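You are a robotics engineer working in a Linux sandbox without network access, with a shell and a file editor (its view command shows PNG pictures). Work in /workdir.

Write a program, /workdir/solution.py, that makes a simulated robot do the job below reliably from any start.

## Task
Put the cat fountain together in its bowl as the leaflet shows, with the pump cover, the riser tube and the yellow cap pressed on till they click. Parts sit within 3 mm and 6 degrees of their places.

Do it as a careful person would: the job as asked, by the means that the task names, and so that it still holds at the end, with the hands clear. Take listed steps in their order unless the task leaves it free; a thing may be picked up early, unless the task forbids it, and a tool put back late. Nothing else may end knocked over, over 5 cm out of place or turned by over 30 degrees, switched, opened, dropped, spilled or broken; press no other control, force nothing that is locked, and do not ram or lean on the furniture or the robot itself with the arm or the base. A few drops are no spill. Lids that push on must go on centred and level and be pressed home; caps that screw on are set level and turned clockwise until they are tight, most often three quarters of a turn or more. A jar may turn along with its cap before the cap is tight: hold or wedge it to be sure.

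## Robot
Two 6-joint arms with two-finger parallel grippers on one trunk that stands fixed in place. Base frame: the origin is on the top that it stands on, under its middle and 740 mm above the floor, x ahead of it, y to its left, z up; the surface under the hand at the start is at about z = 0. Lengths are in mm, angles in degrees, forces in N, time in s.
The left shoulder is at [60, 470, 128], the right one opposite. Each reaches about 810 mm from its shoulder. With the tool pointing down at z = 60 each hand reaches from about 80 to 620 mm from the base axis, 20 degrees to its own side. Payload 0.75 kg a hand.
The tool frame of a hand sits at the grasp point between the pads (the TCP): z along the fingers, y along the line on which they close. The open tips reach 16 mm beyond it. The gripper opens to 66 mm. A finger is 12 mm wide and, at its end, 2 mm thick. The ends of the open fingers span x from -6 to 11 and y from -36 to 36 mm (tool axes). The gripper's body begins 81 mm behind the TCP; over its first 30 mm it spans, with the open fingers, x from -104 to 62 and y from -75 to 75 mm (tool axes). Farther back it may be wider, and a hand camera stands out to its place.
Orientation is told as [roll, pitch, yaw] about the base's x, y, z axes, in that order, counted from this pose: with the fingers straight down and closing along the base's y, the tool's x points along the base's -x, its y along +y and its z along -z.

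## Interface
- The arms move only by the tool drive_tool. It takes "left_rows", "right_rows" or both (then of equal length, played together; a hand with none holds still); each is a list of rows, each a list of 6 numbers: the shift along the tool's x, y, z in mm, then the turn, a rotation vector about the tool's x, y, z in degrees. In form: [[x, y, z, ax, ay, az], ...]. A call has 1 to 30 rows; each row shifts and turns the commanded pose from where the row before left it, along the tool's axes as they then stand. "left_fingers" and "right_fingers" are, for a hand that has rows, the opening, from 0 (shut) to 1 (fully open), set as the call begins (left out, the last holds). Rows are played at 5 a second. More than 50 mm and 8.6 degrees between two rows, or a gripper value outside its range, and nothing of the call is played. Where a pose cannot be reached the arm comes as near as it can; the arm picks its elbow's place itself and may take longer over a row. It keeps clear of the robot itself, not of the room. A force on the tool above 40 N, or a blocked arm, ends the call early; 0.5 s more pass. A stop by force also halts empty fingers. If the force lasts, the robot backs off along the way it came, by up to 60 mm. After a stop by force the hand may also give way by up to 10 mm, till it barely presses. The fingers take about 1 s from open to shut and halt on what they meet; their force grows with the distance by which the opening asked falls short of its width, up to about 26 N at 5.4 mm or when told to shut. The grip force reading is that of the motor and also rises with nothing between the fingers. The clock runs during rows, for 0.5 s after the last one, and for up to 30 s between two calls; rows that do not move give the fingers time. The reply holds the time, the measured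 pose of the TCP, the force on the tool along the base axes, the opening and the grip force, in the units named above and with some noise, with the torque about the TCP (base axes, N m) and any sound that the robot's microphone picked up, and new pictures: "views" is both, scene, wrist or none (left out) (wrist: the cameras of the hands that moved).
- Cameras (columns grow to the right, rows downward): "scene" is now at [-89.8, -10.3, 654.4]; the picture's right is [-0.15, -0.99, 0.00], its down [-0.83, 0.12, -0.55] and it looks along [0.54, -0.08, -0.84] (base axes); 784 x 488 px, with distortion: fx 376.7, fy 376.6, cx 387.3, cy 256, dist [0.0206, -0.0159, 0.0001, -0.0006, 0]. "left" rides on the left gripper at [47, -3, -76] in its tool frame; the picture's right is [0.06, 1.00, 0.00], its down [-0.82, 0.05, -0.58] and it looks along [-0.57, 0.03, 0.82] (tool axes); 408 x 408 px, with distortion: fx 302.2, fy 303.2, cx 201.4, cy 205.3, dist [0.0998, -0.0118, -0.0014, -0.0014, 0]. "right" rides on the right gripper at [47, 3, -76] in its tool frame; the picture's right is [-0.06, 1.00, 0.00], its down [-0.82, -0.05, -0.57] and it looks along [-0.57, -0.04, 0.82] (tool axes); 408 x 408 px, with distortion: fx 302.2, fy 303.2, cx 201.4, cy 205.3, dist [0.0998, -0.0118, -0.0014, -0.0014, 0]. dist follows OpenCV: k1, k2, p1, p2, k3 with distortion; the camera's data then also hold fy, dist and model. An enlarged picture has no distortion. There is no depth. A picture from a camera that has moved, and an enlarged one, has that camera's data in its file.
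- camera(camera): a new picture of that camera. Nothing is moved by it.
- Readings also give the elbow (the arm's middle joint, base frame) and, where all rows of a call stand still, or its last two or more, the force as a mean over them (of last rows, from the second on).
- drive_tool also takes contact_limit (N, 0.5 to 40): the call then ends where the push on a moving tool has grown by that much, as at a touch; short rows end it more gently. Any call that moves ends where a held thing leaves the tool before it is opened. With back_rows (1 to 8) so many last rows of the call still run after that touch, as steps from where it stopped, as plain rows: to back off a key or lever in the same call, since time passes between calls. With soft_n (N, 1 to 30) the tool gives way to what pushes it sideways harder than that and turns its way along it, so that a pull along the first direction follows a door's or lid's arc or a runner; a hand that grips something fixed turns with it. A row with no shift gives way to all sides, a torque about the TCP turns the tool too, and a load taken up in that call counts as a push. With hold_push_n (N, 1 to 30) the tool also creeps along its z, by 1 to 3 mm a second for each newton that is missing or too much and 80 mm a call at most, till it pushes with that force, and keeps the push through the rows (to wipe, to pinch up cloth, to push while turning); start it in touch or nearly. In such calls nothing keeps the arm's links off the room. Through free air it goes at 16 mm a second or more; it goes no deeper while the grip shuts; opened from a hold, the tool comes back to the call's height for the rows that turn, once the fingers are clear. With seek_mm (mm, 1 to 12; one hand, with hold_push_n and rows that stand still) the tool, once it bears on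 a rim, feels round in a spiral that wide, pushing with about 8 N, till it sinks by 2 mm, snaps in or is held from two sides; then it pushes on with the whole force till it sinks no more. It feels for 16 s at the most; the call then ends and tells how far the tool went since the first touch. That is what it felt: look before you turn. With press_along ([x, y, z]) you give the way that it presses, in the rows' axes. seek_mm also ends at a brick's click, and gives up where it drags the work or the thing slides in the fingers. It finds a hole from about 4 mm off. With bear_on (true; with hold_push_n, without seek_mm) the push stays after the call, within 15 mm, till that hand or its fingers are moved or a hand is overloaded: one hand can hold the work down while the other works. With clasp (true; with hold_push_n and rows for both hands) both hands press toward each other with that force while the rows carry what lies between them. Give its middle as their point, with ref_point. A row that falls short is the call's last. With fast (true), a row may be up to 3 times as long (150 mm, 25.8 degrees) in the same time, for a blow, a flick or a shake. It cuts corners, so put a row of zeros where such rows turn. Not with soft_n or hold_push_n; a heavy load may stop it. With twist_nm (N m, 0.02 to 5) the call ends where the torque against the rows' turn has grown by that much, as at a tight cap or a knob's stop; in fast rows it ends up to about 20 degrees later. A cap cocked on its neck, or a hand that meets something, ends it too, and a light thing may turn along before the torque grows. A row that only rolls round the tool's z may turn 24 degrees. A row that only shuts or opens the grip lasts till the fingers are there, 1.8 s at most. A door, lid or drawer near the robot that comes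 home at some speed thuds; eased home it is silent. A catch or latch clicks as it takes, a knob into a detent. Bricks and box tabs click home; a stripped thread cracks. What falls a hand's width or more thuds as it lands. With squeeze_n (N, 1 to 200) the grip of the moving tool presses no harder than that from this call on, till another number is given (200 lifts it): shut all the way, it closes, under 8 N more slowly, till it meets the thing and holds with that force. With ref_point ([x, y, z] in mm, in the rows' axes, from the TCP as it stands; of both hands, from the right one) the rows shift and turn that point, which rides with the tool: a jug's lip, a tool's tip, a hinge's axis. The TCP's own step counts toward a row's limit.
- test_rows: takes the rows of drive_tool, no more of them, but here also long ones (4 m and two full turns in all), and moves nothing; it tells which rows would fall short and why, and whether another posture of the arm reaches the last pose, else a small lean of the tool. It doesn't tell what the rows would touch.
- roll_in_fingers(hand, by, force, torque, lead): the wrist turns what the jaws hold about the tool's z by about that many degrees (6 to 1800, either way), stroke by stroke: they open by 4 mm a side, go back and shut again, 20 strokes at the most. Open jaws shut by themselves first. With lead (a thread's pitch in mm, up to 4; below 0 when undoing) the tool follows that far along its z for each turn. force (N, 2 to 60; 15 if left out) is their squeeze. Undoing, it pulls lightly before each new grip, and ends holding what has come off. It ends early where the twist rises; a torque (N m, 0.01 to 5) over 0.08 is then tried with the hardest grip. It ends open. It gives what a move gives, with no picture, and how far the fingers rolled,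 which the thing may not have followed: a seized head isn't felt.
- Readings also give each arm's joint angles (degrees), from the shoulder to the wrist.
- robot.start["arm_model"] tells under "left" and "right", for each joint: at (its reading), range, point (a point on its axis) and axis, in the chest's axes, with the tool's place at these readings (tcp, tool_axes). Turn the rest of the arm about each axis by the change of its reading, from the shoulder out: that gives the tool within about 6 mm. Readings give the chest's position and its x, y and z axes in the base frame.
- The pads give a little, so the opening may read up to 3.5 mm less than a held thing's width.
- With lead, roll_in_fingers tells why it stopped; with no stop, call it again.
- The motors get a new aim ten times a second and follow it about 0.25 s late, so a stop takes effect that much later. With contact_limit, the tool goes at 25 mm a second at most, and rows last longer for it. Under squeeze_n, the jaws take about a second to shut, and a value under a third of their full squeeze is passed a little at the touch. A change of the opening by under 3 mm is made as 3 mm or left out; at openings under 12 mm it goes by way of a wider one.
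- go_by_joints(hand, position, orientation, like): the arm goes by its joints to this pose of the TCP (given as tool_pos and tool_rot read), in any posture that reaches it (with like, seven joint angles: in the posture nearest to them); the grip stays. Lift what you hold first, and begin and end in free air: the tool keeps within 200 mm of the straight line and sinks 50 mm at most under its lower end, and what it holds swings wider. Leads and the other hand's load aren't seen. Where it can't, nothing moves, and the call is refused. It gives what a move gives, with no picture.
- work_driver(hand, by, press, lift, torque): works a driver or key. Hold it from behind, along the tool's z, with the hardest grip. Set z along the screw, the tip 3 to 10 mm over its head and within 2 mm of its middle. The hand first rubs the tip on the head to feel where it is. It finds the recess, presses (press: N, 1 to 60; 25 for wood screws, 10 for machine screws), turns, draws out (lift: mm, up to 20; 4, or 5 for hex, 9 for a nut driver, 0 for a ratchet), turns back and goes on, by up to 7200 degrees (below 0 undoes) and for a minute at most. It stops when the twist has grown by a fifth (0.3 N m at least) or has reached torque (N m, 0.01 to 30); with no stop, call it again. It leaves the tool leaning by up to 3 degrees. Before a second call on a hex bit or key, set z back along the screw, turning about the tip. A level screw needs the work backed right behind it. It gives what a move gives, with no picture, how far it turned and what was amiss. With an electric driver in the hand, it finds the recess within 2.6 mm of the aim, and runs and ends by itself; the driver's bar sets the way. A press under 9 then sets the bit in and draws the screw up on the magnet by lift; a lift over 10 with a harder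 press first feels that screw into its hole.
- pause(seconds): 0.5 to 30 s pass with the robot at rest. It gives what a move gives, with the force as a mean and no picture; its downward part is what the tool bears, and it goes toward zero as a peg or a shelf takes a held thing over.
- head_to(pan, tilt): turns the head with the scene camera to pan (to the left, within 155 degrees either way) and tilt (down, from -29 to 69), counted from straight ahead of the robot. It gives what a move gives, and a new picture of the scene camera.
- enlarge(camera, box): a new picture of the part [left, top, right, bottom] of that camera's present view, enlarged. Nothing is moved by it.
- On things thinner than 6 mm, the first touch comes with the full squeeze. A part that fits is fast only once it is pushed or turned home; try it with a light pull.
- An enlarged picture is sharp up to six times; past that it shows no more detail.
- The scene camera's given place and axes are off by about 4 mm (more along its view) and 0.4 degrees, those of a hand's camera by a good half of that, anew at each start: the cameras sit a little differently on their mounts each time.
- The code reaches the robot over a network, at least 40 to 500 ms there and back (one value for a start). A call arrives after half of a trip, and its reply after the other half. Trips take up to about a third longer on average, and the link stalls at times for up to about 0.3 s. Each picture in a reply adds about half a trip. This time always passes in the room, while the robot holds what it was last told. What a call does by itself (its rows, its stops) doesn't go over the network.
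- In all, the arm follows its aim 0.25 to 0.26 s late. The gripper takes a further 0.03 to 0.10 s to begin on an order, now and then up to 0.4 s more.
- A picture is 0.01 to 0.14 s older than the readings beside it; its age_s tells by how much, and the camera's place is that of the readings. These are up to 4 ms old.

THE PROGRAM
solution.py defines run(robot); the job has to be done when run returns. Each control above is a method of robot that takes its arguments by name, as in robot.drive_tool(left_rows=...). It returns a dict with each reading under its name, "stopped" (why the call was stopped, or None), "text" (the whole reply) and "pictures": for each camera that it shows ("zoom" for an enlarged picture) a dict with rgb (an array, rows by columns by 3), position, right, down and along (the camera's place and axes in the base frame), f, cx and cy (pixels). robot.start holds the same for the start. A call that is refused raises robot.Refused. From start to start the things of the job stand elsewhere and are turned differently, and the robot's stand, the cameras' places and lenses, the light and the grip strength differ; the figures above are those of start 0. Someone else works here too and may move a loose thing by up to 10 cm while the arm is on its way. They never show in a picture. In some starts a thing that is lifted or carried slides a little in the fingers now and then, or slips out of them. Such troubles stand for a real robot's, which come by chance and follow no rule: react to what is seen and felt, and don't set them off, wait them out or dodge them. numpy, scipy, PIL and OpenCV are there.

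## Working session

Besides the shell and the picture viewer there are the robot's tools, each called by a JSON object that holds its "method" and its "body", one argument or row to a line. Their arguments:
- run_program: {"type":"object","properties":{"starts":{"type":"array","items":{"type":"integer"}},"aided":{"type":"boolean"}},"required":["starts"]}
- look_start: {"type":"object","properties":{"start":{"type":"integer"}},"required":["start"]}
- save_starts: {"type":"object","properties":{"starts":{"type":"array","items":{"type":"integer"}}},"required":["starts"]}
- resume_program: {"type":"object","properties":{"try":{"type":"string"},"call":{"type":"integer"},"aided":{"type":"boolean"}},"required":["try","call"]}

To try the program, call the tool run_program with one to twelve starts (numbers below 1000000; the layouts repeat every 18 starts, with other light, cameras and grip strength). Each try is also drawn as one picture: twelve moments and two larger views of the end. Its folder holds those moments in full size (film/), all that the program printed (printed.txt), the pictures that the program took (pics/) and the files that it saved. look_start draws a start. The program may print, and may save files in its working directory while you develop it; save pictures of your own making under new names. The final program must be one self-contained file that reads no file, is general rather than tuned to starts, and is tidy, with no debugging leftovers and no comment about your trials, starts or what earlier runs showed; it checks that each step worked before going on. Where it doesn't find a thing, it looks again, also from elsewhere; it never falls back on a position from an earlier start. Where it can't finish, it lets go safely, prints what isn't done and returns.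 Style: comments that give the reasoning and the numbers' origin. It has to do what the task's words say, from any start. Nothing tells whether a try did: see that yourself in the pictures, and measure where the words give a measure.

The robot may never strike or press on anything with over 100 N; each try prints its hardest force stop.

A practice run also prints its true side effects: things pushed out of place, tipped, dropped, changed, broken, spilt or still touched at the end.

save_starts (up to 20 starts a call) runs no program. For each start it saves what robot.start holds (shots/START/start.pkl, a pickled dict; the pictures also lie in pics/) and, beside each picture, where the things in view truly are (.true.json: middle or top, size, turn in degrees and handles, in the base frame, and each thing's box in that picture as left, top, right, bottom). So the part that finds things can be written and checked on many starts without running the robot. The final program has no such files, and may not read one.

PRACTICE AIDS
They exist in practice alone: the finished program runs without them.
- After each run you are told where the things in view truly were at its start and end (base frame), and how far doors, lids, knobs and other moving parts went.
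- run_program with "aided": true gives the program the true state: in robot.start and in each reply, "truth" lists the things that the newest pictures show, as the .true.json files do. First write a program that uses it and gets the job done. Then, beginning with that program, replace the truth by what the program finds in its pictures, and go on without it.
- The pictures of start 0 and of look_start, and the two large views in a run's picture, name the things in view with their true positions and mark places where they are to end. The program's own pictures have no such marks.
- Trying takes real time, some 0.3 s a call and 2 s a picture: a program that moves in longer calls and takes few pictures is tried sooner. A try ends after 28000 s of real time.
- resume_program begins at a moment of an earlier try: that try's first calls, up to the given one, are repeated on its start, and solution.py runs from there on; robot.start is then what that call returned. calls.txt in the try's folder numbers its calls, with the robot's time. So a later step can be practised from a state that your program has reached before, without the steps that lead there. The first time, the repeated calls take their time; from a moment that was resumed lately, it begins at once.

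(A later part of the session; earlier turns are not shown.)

```bash
cd /workdir/dev; sed -n 1,330p m8_job.py
```

```text
# ----------------------------------------------------------------------------
# The job
# ----------------------------------------------------------------------------

# The leaflet's order, and for each part the one in the fountain by which it is lined up.
STEPS = [(PUMP, BOWL), (IMPELLER, PUMP), (COVER, PUMP), (SLEEVE, COVER), (RISER, COVER), (CARRIER, RISER),
         (CARTRIDGE, CARRIER), (CARTRIDGE, CARRIER), (DISH, RISER), (FLOWER, RISER), (CAP, RISER)]
CLEAR, PLAUSIBLE = 0.5, 0.33        # shares of a right fit are 0.45 to 0.9, those of a wrong one up to 0.3


def measure(arm, shapes, pose, spread, span, steps, others=()):
    """Fits the best of the shapes near pose to a close picture of the arm's camera.

    steps: lists of nudges to the pose to start from; a list is tried only if those before it fit badly.
    """
    view = arm.look(pose(shapes[0].corners), span + 8)
    best = Fit(pose)
    for step in steps:
        for shape in shapes:
            fit = locate(view, shape, [pose.nudged(nudge) for nudge in step], span, spread,
                         [other.solid for other in others], level=False, tries=4 + len(step) // 20, expected=pose)
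            best = max(best, fit, key=lambda fit: fit.merit)
        if best.merit > CLEAR:
            break
    return best


def nudges(way, shifts, yaws=(0,), tilts=((0, 0, 0),)):
    return [np.r_[way * shift, np.add(tilt, UP * yaw)] for shift in shifts for yaw in yaws for tilt in tilts]


def yaws_of(part, most):
    """Turns of up to most degrees, in steps that move the part's rim by 3 mm at most."""
    step = min(170 / part.shape.radius, 5.0)
    count = int(min(most, part.period / 2) / step + 0.5)
    return np.arange(-count, count + 1) * step


def leaning(angle):
    return [(0, 0, 0)] + list(ring(angle)[::3])


def attitudes(part, tilts, yaw):
    """Axes in which a part that fell with this yaw may lie at these tilts."""
    yaws = yaw + np.arange(0, min(part.period, 90), 5) - min(part.period, 90) // 2
    return [yawed(way) @ pitched(tilt) @ yawed(spin) for tilt in tilts
            for way in np.linspace(0, 360, 1 + int(36 * np.sin(np.radians(tilt))), endpoint=False)
            for spin in (yaws - way if part.period else [0])]


class Job:
    def __init__(self, robot):
        self.rig = Rig(robot)
        self.head = Head(self.rig)
        self.loose = []         # things that are not fitted
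        self.built = []         # the bowl, and the parts that are fitted in it
        self.rim = None         # the bowl's pose as the scene camera sees it
        self.holder = None      # where the riser stands on its holder
        self.arm = None         # the arm at work
        self.held = None        # the thing in its fingers, in the tool's frame
        self.released = None    # the pose in which this step's part last left the fingers
        self.snaps = 0          # the clicks heard before this step

    @property
    def things(self):
        return self.loose + self.built

    @property
    def steps_left(self):
        return STEPS[max(len(self.built) - 1, 0):]

    @property
    def clicked(self):
        return self.rig.snaps > self.snaps

    def last(self, part):
        return [thing for thing in self.built if thing.part is part][-1]

    def lying(self, part):
        return [thing for thing in self.loose if thing.part is part]

    def missing(self, part):
        return len(self.lying(part)) < sum(step[0] is part for step in self.steps_left)

    def park(self):
        for arm in self.rig.arms:
            park(arm, self.things)

    def choose(self, arm):
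        """Sets this arm to work; the other makes way."""
        if self.arm not in (None, arm):
            park(self.arm, self.things)
        self.arm = arm

    def go(self, arm, goal):
        """Takes this arm to goal with what it holds."""
        self.choose(arm)
        load = self.held.pose(underside(self.held.part.shape)) if self.held else np.zeros((0, 3))
        travel(arm, goal, self.things, load)
        arm.jump(goal)

    # Looking from afar

    def prepare(self):
        """Finds the things, and calibrates the arms and the scene camera on the bowl."""
        for arm in self.rig.arms:
            arm.jump(home(arm))
        self.head.error = np.zeros(3)
        self.loose = search(self.head, [BOWL] + [part for part, _ in STEPS], [])
        if not self.lying(BOWL) or not self.lying(LEAFLET):
            raise Trouble("the bowl and the leaflet are not in sight")
        bowl = self.lying(BOWL)[0]
        before = self.rim_near(bowl.pose, 8, spread_of(5, 3, 0.3, 0.01))
        place = calibrate(self.rig, bowl.pose.p * [1, 1, 0], self.things)
        if norm(self.rim_near(before, 8).p - before.p) > 1.5:
            raise Trouble("the bowl was moved during the calibration")
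        self.head.error = place - before.p
        self.rim = Pose(place, before.R)
        for thing in self.loose:
            thing.pose = thing.pose.shifted(self.head.error)
        self.loose.remove(bowl)
        self.built = [Thing(BOWL, Pose(place))]
        self.holder = next((thing.pose.p for thing in self.lying(RISER)), None)

    def rim_near(self, pose, span, spread=spread_of(5, 0.1, 0.05, 0.01)):
        """The bowl's pose by its rim, as the scene camera sees it. While an arm hides it, nothing is learnt."""
        view = self.head.look(pose(RIM.corners), span + 80)
        hide_robot(view, self.rig.arms)
        if self.held:
            view.hide((self.arm.pose @ self.held.pose)(self.held.part.shape.corners), 4)
        if len(visible_edges(view, RIM, pose)[0]) < 50:
            return pose
        fit = locate(view, RIM, [pose], span, spread, tries=4 + span // 8, expected=pose)
        note("rim", fit, pose)
        if fit.share < 0.25:
            raise Trouble("the bowl is not where it was")
        return fit.pose

    def check_bowl(self):
        if norm((self.rim_near(self.rim, 10).p - self.rim.p)[:2]) > 3:
            raise Trouble("the bowl is not where it was")

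    def shift_fountain(self, by):
        for thing in self.built:
            thing.pose = thing.pose.shifted(by)

    def survey(self):
        """Finds the bowl and the loose parts afresh."""
        self.park()
        # A wide picture is too coarse to tell the rim from the carrier's edge, so a close one follows.
        shift = (self.rim_near(self.rim_near(self.rim, 130), 10).p - self.rim.p) * [1, 1, 0]
        if norm(shift) > 3:
            self.rim = self.rim.shifted(shift)
            self.shift_fountain(shift)
        parts = [part for part, _ in self.steps_left]
        # From here an overturned part may pass for an upright one, so one that was handled is left to retrieve.
        wanted = [part for part in parts if not (self.released and part is parts[0])]
        before, self.loose = self.loose, find_leaflet(self.head.look(), self.built[0]) or self.lying(LEAFLET)
        self.loose += search(self.head, wanted, self.things)
        # A hand's camera may have measured the earlier poses more exactly, or where this camera cannot see.
        for old in before:
            same = [new for new in self.lying(old.part) if old.part.apart(new.pose, old.pose) < 12]
            if same:
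                same[0].pose = old.pose
            elif self.missing(old.part):
                self.loose.append(old)

    def look_around(self, part):
        """Seeks a part with the hands' cameras: first behind the bowl, where the scene camera cannot see."""
        bowl = self.built[0].pose.p
        spots = [(bowl + [130, 0, 0], arm) for arm in self.rig.arms]
        spots += [(arm.shoulder * [1, 1, 0] + yawed(arm.side * azimuth) @ [radius, 0, 0], arm) for arm in self.rig.arms
                  for radius, azimuth in ((480, 0), (480, 35), (450, 75), (250, 60), (250, 0))]
        for spot, arm in spots:
            pose = viewpoint(arm, spot, Relief(self.things), -5, 0, 0, 300)
            if pose is not None:
                self.go(arm, pose)
                self.loose += search(arm, [part], self.things)
                if not self.missing(part):
                    return
        raise Trouble(f"the {part.name} is nowhere to be seen")

    def retrieve(self, part):
        """Seeks a part that has left the fingers: where that was, where its colour shows, and in the bowl."""
        view = self.head.look()
        hide_robot(view, self.rig.arms)
        tone = tones(view)
        for thing in self.things:
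            view.hide(thing.pose(thing.part.shape.corners), 2)
        places = [pose(part.shape.middle) for pose in [self.released] + likely_places(view, tone, part)[:2]]
        best, seen = Fit(self.released), []
        for place in places + [self.built[0].pose.p]:
            if best.share < 0.62 and all(norm((place - other)[:2]) > 45 for other in seen):
                seen.append(place)
                best = max(best, self.examine(part, place * [1, 1, 0]), key=lambda fit: fit.share)
        if best.share > 0.42:
            self.loose.append(Thing(part, best.pose))

    # Looking closely

    def examine(self, part, place):
        """The best fit of the part within 70 mm of a place: also on top of other things, tilted or overturned."""
        shape = part.shape
        top = max([0] + [thing.pose(thing.part.shape.corners)[:, 2].max() for thing in self.things if thing.part is not LEAFLET
                         and norm((thing.pose(thing.part.shape.middle) - place)[:2]) < 50 + shape.radius + thing.part.shape.radius])
        for arm in sorted(self.rig.arms, key=lambda arm: norm(place - arm.shoulder)):
            pose = viewpoint(arm, place + UP * (0.7 * top - 30), Relief(self.things), -15, 0, 0, 190 + shape.radius / 2)
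            if pose is not None:
                break
        else:
            return Fit(self.released)
        self.go(arm, pose)
        view = arm.look(place + UP * top / 2, 70 + shape.radius)
        for thing in self.things:
            if thing.part is part:
                view.hide(thing.pose(shape.corners), 0)
        solids, fit = [thing.solid for thing in self.built], Fit(self.released)
        for tilts in [(0, 90, 180), (12, 24, 152, 166)] if part.waist else [(0,), (12, 24)]:
            if fit.share < 0.62:
                guesses = [part.resting(place + UP * level, axes) for axes in attitudes(part, tilts, self.released.yaw)
                           for level in np.arange(0, top + 1, 8)]
                fit = max(fit, locate(view, shape, guesses, 70, spread_of(5, 5, 4, 4), solids, tries=40), key=lambda fit: fit.share)
                note("examine", part.name, fit, fit.pose.p, round(fit.pose.tilt))
        return self.sight_near(part, fit.pose, 6, [nudges(self.sight_line(fit.pose), (-6, -3, 0, 3, 6), yaws_of(part, 4), leaning(4))])

    def sight_line(self, pose):
        return unit(pose.p - (self.arm.pose @ self.arm.mount).p)

    def sight_near(self, part, pose, span, steps, spread=(5, 4, 2, 4), label="near"):
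        """Fits a part that is not yet fitted."""
        spread = spread_of(*spread[:3], spread[3] if part.period else 0.01, pose.R)
        fit = measure(self.arm, part.held_shapes if self.held else [part.shape], pose, spread, span, steps, self.built)
        note(label, part.name, fit, pose)
        return fit

    def sight_loose(self, thing, span):
        part, way = thing.part, self.sight_line(thing.pose)
        steps = [nudges(way, (-4, 0, 4), yaws_of(part, 6)), nudges(way, (-12, -8, 0, 8, 12), yaws_of(part, 25))]
        fit = self.sight_near(part, thing.pose, span, steps if span > 4 else [nudges(way, (0,))], (5, 4, 0.7, 4), "pick")
        if fit.share < PLAUSIBLE:
            self.loose.remove(thing)
            raise Trouble(f"the {part.name} is not where it was")
        thing.pose = fit.pose.upright() if fit.pose.tilt < 3 else fit.pose

    def check_hold(self):
        """Measures how the part sits in the fingers: it may have slid or turned in them."""
        arm, part = self.arm, self.held.part
        tilts = [arm.pose.R[:, 1] * angle for angle in (0, -5, 5, -10, 10, -16, 16)]
        steps = [nudges(-UP, (0, 3, 6, -3)), nudges(-UP, (0, 4, 8, 12, -4), yaws_of(part, 8), tilts)]
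        fit = self.sight_near(part, arm.pose @ self.held.pose, 4, steps, (2, 3, 2, 2), "hold")
        if fit.share < 0.3:
            raise Trouble(f"the {part.name} does not sit in the fingers")
        self.held.pose = arm.pose.inv() @ fit.pose

    def inspect(self, part, seat):
        """The pose in which the part has come to rest."""
        steps = [nudges(UP, (0,), yaws_of(part, 4 if part is CARTRIDGE else 45)),
                 nudges(UP, (0, 4, 8, 13, -4), yaws_of(part, 6), leaning(10))]
        fit = self.sight_near(part, seat, 4, steps, (2, 1.5, 2, 3), "inspect")
        if fit.share < PLAUSIBLE:
            raise Trouble(f"the {part.name} is not to be seen in its place")
        return fit.pose

    def remeasure(self, thing, spread, span, steps):
        fit = measure(self.arm, [thing.part.shape], thing.pose, spread, span, steps, [other for other in self.built if other is not thing])
        note("sight", thing.part.name, fit, thing.pose)
        if fit.share < PLAUSIBLE:
            raise Trouble(f"the {thing.part.name} is not where it was")
        return fit.pose

    def sight_frame(self, frame):
        """Takes the whole fountain to be where the hand's camera sees this thing of it."""
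        steps = [nudges(self.sight_line(frame.pose), (-2.5, 0, 2.5), yaws_of(frame.part, most)) for most in (0, 15)]
        pose = self.remeasure(frame, spread_of(3, 2, 0.3, 2 if frame.part.period else 0.01), 6, steps)
        self.shift_fountain(pose(frame.part.shape.middle) - frame.pose(frame.part.shape.middle))

    def sight_under(self, under):
        """The pump has play in the bowl, and the riser on it may lean by 3 degrees."""
        part = under.part
        steps = [nudges(UP, (0,), yaws_of(part, most), leaning(2.5)[:None if part is RISER else 1]) for most in (2, 90)]
        under.pose.p[2] = self.built[0].pose.p[2] + part.seat
        under.pose = self.remeasure(under, spread_of(1.5, 0.4, 2 if part is RISER else 0.5, 2 if part.period else 0.01), 4, steps)

    def sight(self, plan, part, under):
        """Measures the fountain from where the hand will be with the part, so that the arm's errors cancel.

        Returns the part's seat, and its pose as it first meets the thing under.
        """
        self.check_bowl()
        self.go(plan.arm, (plan.goal @ plan.grasp).raised(self.rise(part) if part is CARTRIDGE else part.lead - part.seat + 20))
        # A wide thing tells its distance best: that is the bowl, till the dish covers it.
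        self.sight_frame(self.last(DISH if part in (FLOWER, CAP) else BOWL))
        if under.part is not BOWL:
            self.sight_under(under)
        seat = min(self.seats(part), key=lambda seat: abs(wrap(seat.yaw - plan.goal.yaw)))
        entry = seat.raised(part.lead - part.seat)
        if part is not CARTRIDGE:
            entry.p[:2] = under.pose([0, 0, under.part.shape.height])[:2]
        # The carrier and the dish end in the middle of the bowl; the others stay on what they met.
        return seat if part in (CARRIER, DISH) else entry.raised(part.seat - part.lead), entry

    # Planning

    def seats(self, part):
        """The poses that are right for the part."""
        place = self.built[0].pose.p + UP * part.seat
        if part is CARTRIDGE:
            # Half a millimetre out from the rib leaves it the same play all round.
            sides = [Pose(place, yawed(self.last(CARRIER).pose.yaw + angle)) @ Pose([0.6, 0, 0]) for angle in (90, 270)]
            taken = [thing.pose.yaw for thing in self.built if thing.part is CARTRIDGE]
            return [side for side in sides if all(abs(wrap(side.yaw - yaw)) > 90 for yaw in taken)]
        if part in (DISH, FLOWER):
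            # As on the leaflet, the slots are in line with the rib and the petals with the slots.
            yaw = self.last(CARRIER if part is DISH else DISH).pose.yaw
            return turned(Pose(place), yaw + np.arange(0, 360, 30))
        return turned(Pose(place), range(0, 360, 15))

    def rise(self, part):
        """How far above its seat a part has to come in: over the rim, or over the riser."""
        top = max(thing.pose.p[2] + thing.part.shape.height for thing in self.built)
        return max(part.lead + 20, top + 14) - part.seat

    def relief_without(self, thing):
        return Relief([other for other in self.things if other is not thing])

    def plan(self, thing, goals, rise=50):
        plans = transfers(self.rig.arms, thing.part, thing.part.alike(thing.pose), goals, rise, self.relief_without(thing))
        return next(filter(self.allows, plans[:60]), None)

    def allows(self, plan):
```

```bash
cd /workdir/dev; sed -n 331,620p m8_job.py; cat e20.py log.py dbg.py
```

```text
        """Asks the robot about picks near its trunk or the arm's base."""
        arm, tool = plan.arm, plan.source @ plan.grasp
        if norm(tool.p[:2]) > 230 and norm((tool.p - arm.shoulder)[:2]) > 230:
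            return True
        self.choose(arm)
        out = unit((tool.p - arm.shoulder) * [1, 1, 0])
        before = Pose(arm.shoulder + 260 * out + UP * 80, tool.R)
        # Each pose is tried 4 mm to the worse, for the survey is not exact.
        worse = -4 * (unit(tool.p * [1, 1, 0]) if norm(tool.p[:2]) < 230 else out)
        return arm.admits(before, tool.raised(60).shifted(worse), tool.shifted(worse))

    def bare_places(self, thing, near, tilt=0.0, apart=55):
        """For ten spots of bare table with room for the thing and the fingers, the nearest first, its poses there."""
        relief, room = self.relief_without(thing), max(thing.part.shape.radius, thing.part.shape.height / 2) + 22
        spots = table_grid(20.0).reshape(-1, 3)
        disc = np.vstack([ring(radius) for radius in np.arange(room, 0, -12)])
        bare = (relief.under(spots[:, None] + disc).max(1) == 0) & (spots[:, 0] > 100) & (np.abs(spots[:, 1]) < 620 - room)
        if self.holder is not None:
            # The holder is as pale as the table and may be turned any way: it reaches 84 mm from the riser.
            bare &= np.linalg.norm((spots - self.holder)[:, :2], axis=1) > 84 + room
        chosen = []
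        for spot in sorted(spots[bare], key=lambda spot: norm(spot - near)):
            if len(chosen) < 10 and all(norm(spot - other) > apart for other in chosen):
                chosen.append(spot)
        return [[thing.part.resting(spot, yawed(way) @ pitched(tilt)) for way in range(0, 360, 15)] for spot in chosen]

    def relay(self, thing, goals, rise, apart=55):
        """The first half of the best way to the goals by a stop on the table, and a cost for all of it."""
        part, relief, options = thing.part, self.relief_without(thing), []
        tilt = thing.pose.tilt if thing.pose.tilt > OVERTURNED else 0
        for stops in self.bare_places(thing, np.array([220.0, 0, 0]), tilt, apart):
            costs = {}
            for plan in transfers(self.rig.arms, part, stops, goals, rise, relief):
                costs.setdefault(plan.source, plan.cost)
            good = [pose for stop in costs if costs[stop] < min(costs.values()) + 6 for pose in part.alike(stop)[:1 if tilt else None]]
            first = good and self.plan(thing, good[:48])
            if first:
                # Only the second half needs to be exact; the stop itself counts for 12.
                options.append((0.3 * first.cost + 12 + min(costs.values()), first))
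        return min(options, key=lambda option: option[0], default=(np.inf, None))

    # Handling

    def pick(self, plan, thing):
        """Takes the thing and lifts it."""
        arm, part, thing.pose = plan.arm, thing.part, plan.source
        tool = thing.pose @ plan.grasp
        clear = thing.pose(part.shape.corners)[:, 2].max() - tool(finger_points(part.width))[:, 2].min() + 12
        self.go(arm, tool.raised(clear + 35))
        self.sight_loose(thing, 14)
        plan.source = thing.pose
        if not self.allows(plan):
            raise Trouble(f"the {part.name} is too near the robot for this grip")
        arm.move((thing.pose @ plan.grasp).raised(clear), speed=80, width=plan.opening)
        self.sight_loose(thing, 4)
        tool = thing.pose @ plan.grasp
        arm.move(tool.raised(4), speed=40)
        arm.line_up(np.zeros(3), tool.p, within=0.8)
        arm.dip(arm.pose.p[2] - tool.p[2])
        arm.fingers(0, squeeze_n=part.squeeze)
        note("grip", arm.pose.minus(tool)[:3], arm.width, part.width)
        self.loose.remove(thing)
        self.released = thing.pose
        # The pads give a little.
        if not -4 < arm.width - part.width < 3:
            raise Trouble(f"the fingers missed the {part.name}")
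        self.held = Thing(part, arm.pose.inv() @ thing.pose)
        # Closing fingers bring the part to their middle.
        self.held.pose.p[1] -= self.held.pose([part.grip[0], 0, part.grip[1]])[1]
        arm.move(arm.pose.raised(25), speed=50)
        self.check_hold()

    def give_up_hold(self):
        if self.held:
            self.released, self.held = self.arm.pose @ self.held.pose, None

    def let_go(self):
        """Opens the fingers, only a little at first for the sake of what is beside them, and rises."""
        arm = self.arm
        self.give_up_hold()
        if not arm.command_known:
            arm.jump(arm.pose)
        arm.fingers(min(arm.width + 11, OPEN), squeeze_n=FULL_SQUEEZE)
        arm.move(arm.pose.raised(35), speed=50)
        arm.fingers(OPEN)

    def set_down(self, pose):
        """Puts the held part on the table."""
        arm, part, lift = self.arm, self.held.part, -1.5
        self.go(arm, (pose @ self.held.pose.inv()).raised(40))
        try:
            self.check_hold()
        except Trouble:
            # It hangs lower than it was taken, by an amount that the camera cannot tell.
            lift = 8
        arm.move((pose @ self.held.pose.inv()).raised(lift), speed=30)
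        self.loose.append(Thing(part, pose))
        self.let_go()
        return self.loose[-1]

    def stand_up(self, thing):
        """Rights an overturned part by quarter turns: the hand takes it leaning one way and sets it down leaning the other."""
        for _ in range(5):
            if thing.pose.tilt < OVERTURNED:
                return
            goals = sum(self.bare_places(thing, thing.pose.p * [1, 1, 0], 90 if thing.pose.tilt > 120 else 0, 110)[:6], [])
            plan = goals and (self.plan(thing, goals) or self.relay(thing, goals[::2], 50, 130)[1])
            if not plan:
                break
            note("TURN", plan.arm.hand, round(plan.cost), round(180 - plan.grasp.tilt), round(plan.goal.tilt), plan.goal.p)
            self.pick(plan, thing)
            thing = self.set_down(plan.goal)
        raise Trouble(f"the {thing.part.name} is overturned and cannot be stood up")

    def lower(self, seat, entry):
        """Lines the held part up and lowers it toward its seat. Tells whether it went in."""
        arm, part, held = self.arm, self.held.part, self.held.pose
        tool, lead = seat @ held.inv(), part.lead - part.seat
        if min(arm.ease(tool), arm.ease(tool.raised(lead + 5))) < -3:
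            raise Trouble(f"the {part.name} sits too badly in the fingers")

        def height():
            return (arm.pose @ held).p[2] - seat.p[2]

        point = part.shape.middle * [1, 1, 0]
        arm.move((entry @ held.inv()).raised(5), speed=30)
        miss = arm.line_up(held(point), entry(point))
        arm.dip(height() - lead + 3)
        note("lined up", round(miss, 1), (arm.pose @ held).minus(entry))
        # Where the fingertips would meet something first, the part falls the last few millimetres.
        tips = tool(finger_points(part.width))[:, 2].min() - (seat.p[2] - part.seat)
        end = max(-2.0, part.stop + 1 - tips)
        # The first 10 mm show whether it is in, at under 10 N if it is not.
        for stage in [lead - 10, end] if lead - 10 > end + 5 else [end]:
            arm.move(tool.shifted((entry.p - seat.p) * stage / lead), speed=25)
            note("down", round(stage, 1), (arm.pose @ held).minus(seat), arm.force)
            if height() > max(stage, 0) + 4.5:
                return False
        return True

    def click(self, point, forces):
        """Presses ever harder on a point, till the click is heard."""
        for force in forces:
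            if not self.clicked:
                self.arm.press(point, force)

    def insert(self, seat, entry):
        """Brings the held part to its seat and lets go."""
        arm, part = self.arm, self.held.part
        self.go(arm, (seat @ self.held.pose.inv()).raised(self.rise(part)))
        self.check_bowl()
        ahead = 2.0 * unit(arm.pose.R[:, 0] * [1, 1, 0])
        # What fails twice is likely mismeasured, and most so along the camera's line of sight.
        for shift in (0 * ahead, 0 * ahead, ahead, -ahead, np.cross(UP, ahead), np.cross(ahead, UP)):
            arm.move((entry @ self.held.pose.inv()).raised(20), speed=60)
            arm.jump(arm.pose)
            self.check_hold()
            if self.lower(seat.shifted(shift), entry.shifted(shift)):
                self.give_up_hold()
                if part.clicks:
                    # From about 25 N on a part slides up the fingers. The long riser has room for that,
                    # and needs them round it to stay upright; the others are then pressed from above.
                    self.click(seat.p, (10, 17) if part.push else (10, 17, 24, 30, 35))
                return self.let_go()
        raise Trouble(f"the {part.name} does not go in")

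    def push(self, thing):
        """Presses a part that sits on its place home, with the fingertips on its top."""
        part, (width, height) = thing.part, thing.part.push
        relief, options = self.relief_without(thing), []
        for arm in self.rig.arms:
            for lean in range(0, 36, 5):
                for roll in (0, 45, -45, 90, -90):
                    axes = arm.facing(thing.pose.p, lean, roll)
                    # Leaning tips touch with their lower corner.
                    point = np.array([PAD - 6 * np.tanh(20 * axes[2, 0]), 0, TIP])
                    tool = Pose(thing.pose([0, 0, height]), axes) @ Pose(-point)
                    options.append((lean + awkwardness(arm, tool, 40, relief, hand_points(OPEN)), arm, tool, point))
        cost, arm, tool, point = min(options, key=lambda option: option[0])
        if cost == np.inf:
            raise Trouble(f"no hand can press on the {part.name}")
        self.go(arm, tool.raised(40))
        thing.pose = self.inspect(part, thing.pose)
        top = thing.pose([0, 0, height])
        tool = tool.shifted(top - tool(point))
        arm.move(tool.raised(part.shape.height - height + 15), speed=60, width=width)
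        arm.move(tool.raised(6), speed=30)
        miss = arm.line_up(point, top)
        arm.dip(arm.pose(point)[2] - top[2] + 3)
        note("push", arm.hand, round(cost), round(miss, 1), arm.pose(point) - top, arm.force)
        self.click(top, (19, 26, 32, 36))
        self.let_go()
        thing.pose = self.inspect(part, thing.pose)

    def sits(self, thing, above=4.5, tilt=4.5):
        """Whether the thing is in its place. The seats leave under 3 mm of play; the rest is for the camera's errors."""
        seat = min(self.seats(thing.part), key=lambda seat: thing.part.apart(thing.pose, seat))
        off = thing.pose(thing.part.shape.middle) - seat(thing.part.shape.middle)
        return norm(off[:2]) < 5 and -4.5 < off[2] < above and thing.pose.tilt < tilt

    def accept(self, thing):
        """Counts the thing as fitted if it is in its place, and has clicked where it should."""
        if thing.part.push and not self.clicked and self.sits(thing, 9, 8):
            self.push(thing)
        if not self.sits(thing) or thing.part.clicks and not self.clicked:
            return False
        self.loose.remove(thing)
        self.built.append(thing)
        self.released, self.snaps = None, self.rig.snaps
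        return True

    def add(self, part, under):
        """Fetches the part and fits it."""
        if self.missing(part) and self.released:
            self.retrieve(part)
        if self.missing(part):
            self.look_around(part)
        for thing in self.lying(part):
            if self.accept(thing):
                return
            self.stand_up(thing)
        seats, rise = self.seats(part), self.rise(part)
        # Of two cartridges the more awkward one goes first, while it has the choice of sides; but one
        # that lies askew in the fountain goes before all.
        plan, thing = max(((self.plan(thing, seats, rise), thing) for thing in self.lying(part)),
                          key=lambda option: (option[1].pose.p[2] > 30, option[0].cost if option[0] else -1))
        # Off its holder the riser stands unsafely, so it makes a stop only if it has to.
        if plan is None or plan.cost > 15 and part is not RISER:
            cost, first = self.relay(thing, seats, rise)
            note("RELAY", part.name, plan and round(plan.cost), cost)
            if cost < (plan.cost if plan else np.inf):
                self.pick(first, thing)
                thing = self.set_down(first.goal)
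                plan = self.plan(thing, seats, rise)
        if plan is None:
            raise Trouble(f"no hand can bring the {part.name} to its place")
        note("PLAN", part.name, plan.arm.hand, round(plan.cost), round(180 - plan.grasp.tilt))
        seat, entry = self.sight(plan, part, self.last(under))
        self.pick(plan, thing)
        self.insert(seat, entry)
        self.loose.append(Thing(part, self.inspect(part, seat)))
        if not self.accept(self.loose[-1]):
            raise Trouble(f"the {part.name} is not seated")

    def free_hand(self):
        """Puts down what the hand still holds, and opens it."""
        arm = self.arm
        if arm is None or arm.width > OPEN - 3:
            return
        if self.held and arm.width > self.held.part.width - 4:
            thing, grasp = Thing(self.held.part, arm.pose @ self.held.pose), self.held.pose.inv()
            relief, near = self.relief_without(thing), (arm.shoulder + 0.6 * (thing.pose.p - arm.shoulder)) * [1, 1, 0]
            for poses in self.bare_places(thing, near, 90 * round(thing.pose.tilt / 90)):
                costs = [awkwardness(arm, pose @ grasp, 50, relief, hand_points(OPEN)) for pose in poses]
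                if min(costs) < np.inf:
                    self.set_down(poses[np.argmin(costs)])
                    return
        self.let_go()


def run(robot):
    job = Job(robot)
    troubles = 0
    while job.steps_left and troubles < 7:
        try:
            if not job.built:
                job.prepare()
            elif troubles:
                job.free_hand()
                job.survey()
            job.add(*job.steps_left[0])
            troubles = 0
        except (Trouble, robot.Refused) as trouble:
            print(f"Trouble: {trouble}")
            troubles += 1
    try:
        job.free_hand()
        job.park()
    except (Trouble, robot.Refused) as trouble:
        print(f"Trouble: {trouble}")
    if job.steps_left:
        print("Not fitted:", ", ".join(part.name for part, _ in job.steps_left))
    else:
        print("The fountain is put together.")
_run=run
def run(robot):
    robot=ROBOT[0]=Log(robot)
    try: _run(robot)
    finally: robot.save(); dump()
import pickle
np.set_printoptions(suppress=True,precision=2,linewidth=200)
class Log:
    def __init__(s,robot):
        s.robot=robot; s.start=robot.start; s.Refused=robot.Refused; s.log=[('start',{},s.strip(robot.start))]; s.n=0
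    def strip(s,r):
        r=dict(r); r['pictures']={k:{a:b for a,b in p.items() if a!='rgb'} for k,p in r.get('pictures',{}).items()}; return r
    def __getattr__(s,name):
        def f(**kw):
            s.n+=1
            try: r=getattr(s.robot,name)(**kw)
            except s.Refused as e:
                s.log.append((name,kw,{'refused':str(e)})); raise
            s.log.append((name,kw,s.strip(r))); return r
        return f
    def save(s): pickle.dump(s.log,open('log.pkl','wb'))
DBG=[]; ROBOT=[None]
_locate=locate
def locate(view,shape,guesses,span,spread,others=(),**kw):
    f=_locate(view,shape,guesses,span,spread,others,**kw); f.dbg=[view,shape,f,others]; return f
LAST=[]; VIEWS=[]; JOB=[]
_init=Job.__init__
def _i(s,r): _init(s,r); JOB[:]=[s]
Job.__init__=_i
def note(*a):
    out=[]
    for k,x in enumerate(a):
        if isinstance(x,Fit):
            ref=a[k+1] if k+1<len(a) and isinstance(a[k+1],Pose) else x.pose
            out.append('%.2f/%d'%(x.share,x.count)+' d'+str(np.round(x.pose.minus(ref),1)))
            LAST=getattr(x,'dbg',None)
            if LAST and LAST[1].stretch[0]<1: out.append('sq%.2f'%LAST[1].stretch[0])
            if LAST:
                VIEWS.append((ROBOT[0].n,a[0],a[1] if isinstance(a[1],str) else '',LAST[0].pose.p,LAST[0].pose.R,x.pose.p,x.pose.R,x.share,[(t.part.name,t.pose.p,t.pose.R) for t in JOB[0].built] if JOB else []))
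                view,shape,f,others=LAST; im=view.rgb.copy(); im[view.hidden>0]=im[view.hidden>0]*0.7+[0,0,60]
                for u in view.project(x.pose(visible_edges(view,shape,x.pose,others,7.)[0])): cv2.circle(im,tuple(np.round(u*16).astype(int)),18,(255,0,0),-1,cv2.LINE_AA,4)
                im=cv2.resize(im,(300,300),interpolation=cv2.INTER_AREA); t='%d %s %.2f'%(ROBOT[0].n,a[0],x.share)
                cv2.putText(im,t,(3,14),0,0.5,(255,255,255),3); cv2.putText(im,t,(3,14),0,0.5,(200,0,0),1); DBG.append(im)
        elif isinstance(x,Pose): pass
        elif isinstance(x,np.ndarray): out.append(str(np.round(x,1)))
        else: out.append(str(x))
    open('notes.txt','a').write('%d %s\n'%(ROBOT[0].n,' '.join(' '.join(out).split())))
def dump():
    pickle.dump((VIEWS,[(a.offsets,a.mount_error) for a in JOB[0].rig.arms]),open('views.pkl','wb'))
    for p in range(0,len(DBG),24):
        ims=DBG[p:p+24]; ims+= [ims[0]*0]*(-len(ims)%6)
        cv2.imwrite('fits%d.jpg'%(p//24),np.vstack([np.hstack(ims[r:r+6]) for r in range(0,len(ims),6)])[...,::-1])
HOLDER=Part('holder',Shape([],lines=box((-29,-22,0),(81,22,12))),(0,0,0),360)
NAMES={'fountain bowl':BOWL,'fountain pump':PUMP,'impeller':IMPELLER,'foam sleeve':SLEEVE,'filter carrier':CARRIER,'filter cartridge':CARTRIDGE,'drinking dish':DISH,'fountain flower':FLOWER,'pump cover':COVER,'riser tube':RISER,'bubbler cap':CAP,'drying holder':HOLDER,'leaflet':LEAFLET}
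def true_things(T):
    out=[]
    for t in T:
        p=NAMES[t['name']]; c=np.array([*t['centre'][:2],t['foot_top_z'][0]]); pose=Pose(c,yawed(t['yaw']))
        if p is CARTRIDGE: pose=pose@Pose(R=yawed(90))@Pose([-38.2,0,0])
        if p is HOLDER: pose=pose@Pose([-26,0,0])
        if p is LEAFLET: pose=pose@Pose(R=yawed(90))@Pose([-96.5,0,0])
        out.append(Thing(p,pose))
    return out
_print=print
def print(*a):
    _print(ROBOT[0].n,*a); _print(ROBOT[0].n,'>>>',*a,file=open('notes.txt','a'))
```

```bash
cd /workdir/dev; cat e22.py e25.py res.py sub.py n.sh f.py; cat ../runs/036_start49/notes.txt | tail -40
```

```text
def tr(job,*names):
    T=job.rig.robot.camera(camera=job.arm.hand)['truth']; return [(t['name'][:6],t['centre'],t['tilt']) for t in T if t['name'] in names]
def pulse(arm,point,force,shares):
    q=arm.q.copy()
    torque=-np.degrees(arm.lever(q+arm.offsets,point)[2])*force/1000
    rest=arm.aim(q,0.0)
    push=arm.aim(q,np.clip(torque,-1,1))-rest+np.degrees(torque/STIFFNESS)
    return arm.play([rest+push*s for s in shares])
def run(robot):
    robot=ROBOT[0]=Log(robot)
    try:
        job=resumed(robot); arm=job.arm=job.rig.arms[0]
        part=RISER; thing=Thing(RISER,Pose(job.last(COVER).pose.p+UP*14)); job.loose=[thing]
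        for lean,width,shares,forces in CASES:
          for force in forces:
            axes=arm.facing(thing.pose.p,lean,0); point=np.array([PAD-6*np.tanh(20*axes[2,0]),0,TIP])
            tool=Pose(thing.pose([0,0,76]),axes)@Pose(-point)
            job.go(arm,tool.raised(30)) if arm.width>60 else arm.move(tool.raised(30),speed=50)
            arm.fingers(OPEN)
            thing.pose=job.inspect(part,thing.pose); top=thing.pose([0,0,76]); tool=tool.shifted(top-tool(point))
            t0=tr(job,'riser tube')
            arm.move(tool.raised(15),speed=60,width=width); arm.move(tool.raised(6),speed=30)
            arm.line_up(point,top); arm.dip(arm.pose(point)[2]-top[2]+3)
            a=arm.pose(point); r=pulse(arm,top,force,shares); b=arm.pose(point); F=yawed(-heading(a-arm.shoulder))
            arm.move(arm.pose.raised(25),speed=50); arm.fingers(OPEN)
            print(lean,width,force,'top',top,'start',F@(a-top),'moved',F@(b-a),t0,tr(job,'riser tube','pump cover'),job.clicked)
    except Trouble as t: print('END',t)
    finally: robot.save(); dump()
CASES=[(15,8,(0.5,1,1,0.3,0),(20,25,30,35))]
def tr(job,*names):
    T=job.rig.robot.camera(camera=job.arm.hand)['truth']; return [(t['centre'],t['tilt']) for t in T if t['name'] in names]
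def run(robot):
    robot=ROBOT[0]=Log(robot)
    try:
        job=resumed(robot); arm=job.arm=job.rig.arms[0]; job.park()
        T=true_things(job.rig.call('head_to',pan=0,tilt=55)['truth']); job.head.look()
        job.loose=[t for t in T if t.part not in (BOWL,PUMP,COVER,IMPELLER,HOLDER)]; job.check_bowl=lambda:None
        part=SLEEVE; thing=job.lying(part)[0]; part.held_shapes=[part.shape]
        for tips,width,sq in ((18,66,5),(18,40,200),(14,66,2),(20,66,5)):
            R=arm.facing(thing.pose.p); tool=lambda:Pose(thing.pose.p+UP*tips,R)@Pose([-PAD,0,-TIP])
            job.go(arm,tool().raised(55)); job.sight_loose(thing,14)
            arm.move(tool().raised(20),speed=80,width=24); job.sight_loose(thing,4)
            arm.move(tool().raised(4),speed=40); arm.line_up(np.zeros(3),tool().p,within=0.8); arm.dip(arm.pose.p[2]-tool().p[2])
            arm.fingers(width,squeeze_n=sq); print(tips,width,sq,'width',arm.width,job.rig.reply['right_gripper_force'],arm.force,tr(job,'foam sleeve'))
            job.held=Thing(part,arm.pose.inv()@thing.pose)
            arm.move(arm.pose.raised(25),speed=50); print('  lifted',arm.width,(arm.pose@job.held.pose)(part.shape.middle),tr(job,'foam sleeve'))
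            try: job.check_hold()
            except Trouble as t: print(t)
            arm.move(arm.pose.raised(40),speed=100); arm.move(arm.pose.raised(-40),speed=100); print('  shaken',arm.width,(arm.pose@job.held.pose)(part.shape.middle),tr(job,'foam sleeve'))
            arm.move(tool(),speed=30); arm.fingers(24,squeeze_n=200); job.held=None; arm.move(arm.pose.raised(35),speed=50); arm.fingers(OPEN)
    except Trouble as t: print('END',t)
    finally: robot.save(); dump()
# res.py RUN call entry.py : builds solution.py for resume_program from that call
import sys,pickle,base64,subprocess,numpy as np
from util import *
run,n=sys.argv[1],int(sys.argv[2]); d='/workdir/runs/'+run
log=pickle.load(open(d+'/log.pkl','rb')); V,cal=pickle.load(open(d+'/views.pkl','rb'))
st=log[0][2]; replies=[r for _,_,r in log[1:n+1] if 'left_tool_pos' in r and any(h in r['pictures'] for h in ('left','right'))]
built=[v[-1] for v in V if v[0]<=n][-1]
blob=base64.b64encode(pickle.dumps((st,replies,cal,built))).decode()
open('/tmp/res.py','w').write('''import base64
def resumed(robot):
    st,replies,cal,built=pickle.loads(base64.b64decode("%s"))
    now=robot.start; st=dict(st)
    for k,p in st['pictures'].items(): p['rgb']=np.zeros((488,784,3) if k=='scene' else (408,408,3))
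    robot.start=st; job=Job(robot)
    for r in replies:
        for a in job.rig.arms: a.take(r)
    job.rig.call('pause',seconds=0.5)
    for a,(o,m) in zip(job.rig.arms,cal): a.offsets=o; a.mount_error=m; a.calibrated=True; a.jump(a.pose)
    BY={p.name:p for p in NAMES.values()}
    job.built=[Thing(BY[a],Pose(p,R)) for a,p,R in built]
    return job
'''%blob)
subprocess.run(['./mk.sh','/tmp/res.py',*sys.argv[3:]])
def sub(f,*pairs):
    s=open(f).read()
    for a,b in pairs:
        assert a in s,(f,a)
        s=s.replace(a,b)
    open(f,'w').write(s)
def between(f,a,b,new):
    s=open(f).read(); i=s.index(a); j=s.index(b,i) if b else len(s)
    open(f,'w').write(s[:i]+new+s[j:])
#!/bin/bash
grep -v -E 'confirm|leaflet' /workdir/runs/$1/notes.txt | awk -v a=$2 -v b=$3 '$1>=a && $1<=b' | cut -c1-150
import sys,glob,cv2,numpy as np,re
# f.py RUN_start call call ...: fit overlays of those calls
ims=[]
for arg in sys.argv[1:]:
    r,calls=arg.split(':'); d='/workdir/runs/'+r; T=[]
    for f in sorted(glob.glob(d+'/fits*.jpg'),key=lambda f:int(f.split('fits')[-1][:-4])):
        im=cv2.imread(f); T+=[im[a:a+300,b:b+300] for a in range(0,im.shape[0],300) for b in range(0,im.shape[1],300)]
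    N=[int(l.split()[0]) for l in open(d+'/notes.txt') if re.search(r' \d\.\d\d/\d+ ',l)]
    ims+=[T[k] for c in calls.split(',') for k,n in enumerate(N) if n==int(c)]
k=min(4,len(ims)); ims+=[ims[0]*0]*(-len(ims)%k)
cv2.imwrite('/workdir/pics/a.png',np.vstack([np.hstack(ims[r:r+k]) for r in range(0,len(ims),k)]))
9 pick foam sleeve 0.92/374 d[-0.5 0.9 0.6 0.3 0. -0. ]
11 pick foam sleeve 0.92/322 d[-0.1 0.3 -0.1 0.3 0. -0. ]
16 >>> 18 66 5 width 35.0 0.0 [-0.9 -0.8  3.5] [([168.0, -126.0, 13.0], 0)]
18 >>>   lifted 35.0 [ 167.91 -124.69   37.81] [([168.0, -125.0, 37.0], 0)]
19 hold foam sleeve 0.88/307 d[-0.2 0.3 -0.1 0.2 -0.1 -0. ]
22 >>>   shaken 35.3 [ 167.3  -125.67   38.46] [([168.0, -127.0, 38.0], 0)]
29 pick foam sleeve 0.92/376 d[-0.2 -1.8 0.1 0.3 -0. 0. ]
31 pick foam sleeve 0.91/315 d[-0.1 -0. 0.1 0.2 0.1 -0. ]
38 >>> 18 40 200 width 35.3 0.2 [ 0.4 -0.9  4. ] [([168.0, -128.0, 13.0], 1)]
40 >>>   lifted 35.3 [ 167.39 -126.3    37.82] [([168.0, -127.0, 38.0], 1)]
41 hold foam sleeve 0.89/310 d[-0.3 -0.1 0.4 -0. -0.5 -0. ]
44 >>>   shaken 35.3 [ 166.92 -126.88   38.23] [([168.0, -128.0, 37.0], 1)]
51 pick foam sleeve 0.93/376 d[ 0.3 -1.4 0. 0.3 -0. 0. ]
53 pick foam sleeve 0.91/305 d[-0.3 0.1 0.1 0.2 0. -0. ]
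58 >>> 14 66 2 width 30.7 0.1 [ 0.6 -1.   2. ] [([168.0, -128.0, 13.0], 0)]
60 >>>   lifted 30.7 [ 167.19 -128.08   37.78] [([168.0, -128.0, 37.0], 0)]
61 hold foam sleeve 0.88/276 d[ 0.6 1.1 0.4 0.2 -0.3 0. ]
64 >>>   shaken 30.7 [ 166.86 -128.19   36.99] [([168.0, -129.0, 36.0], 1)]
71 pick foam sleeve 0.92/371 d[ 0.1 1.9 -0.3 0.3 0. 0. ]
73 pick foam sleeve 0.92/319 d[-0.2 0.2 0.3 0.2 0. 0. ]
78 >>> 20 66 5 width 38.0 0.0 [ 0.5 -2.4  1.7] [([168.0, -127.0, 13.0], 0)]
80 >>>   lifted 38.0 [ 167.2  -126.64   38.1 ] [([168.0, -128.0, 37.0], 0)]
81 hold foam sleeve 0.88/326 d[-0.1 -0. 0.3 0.1 -0.3 0. ]
84 >>>   shaken 38.0 [ 166.32 -128.12   37.23] [([167.0, -129.0, 36.0], 1)]
```

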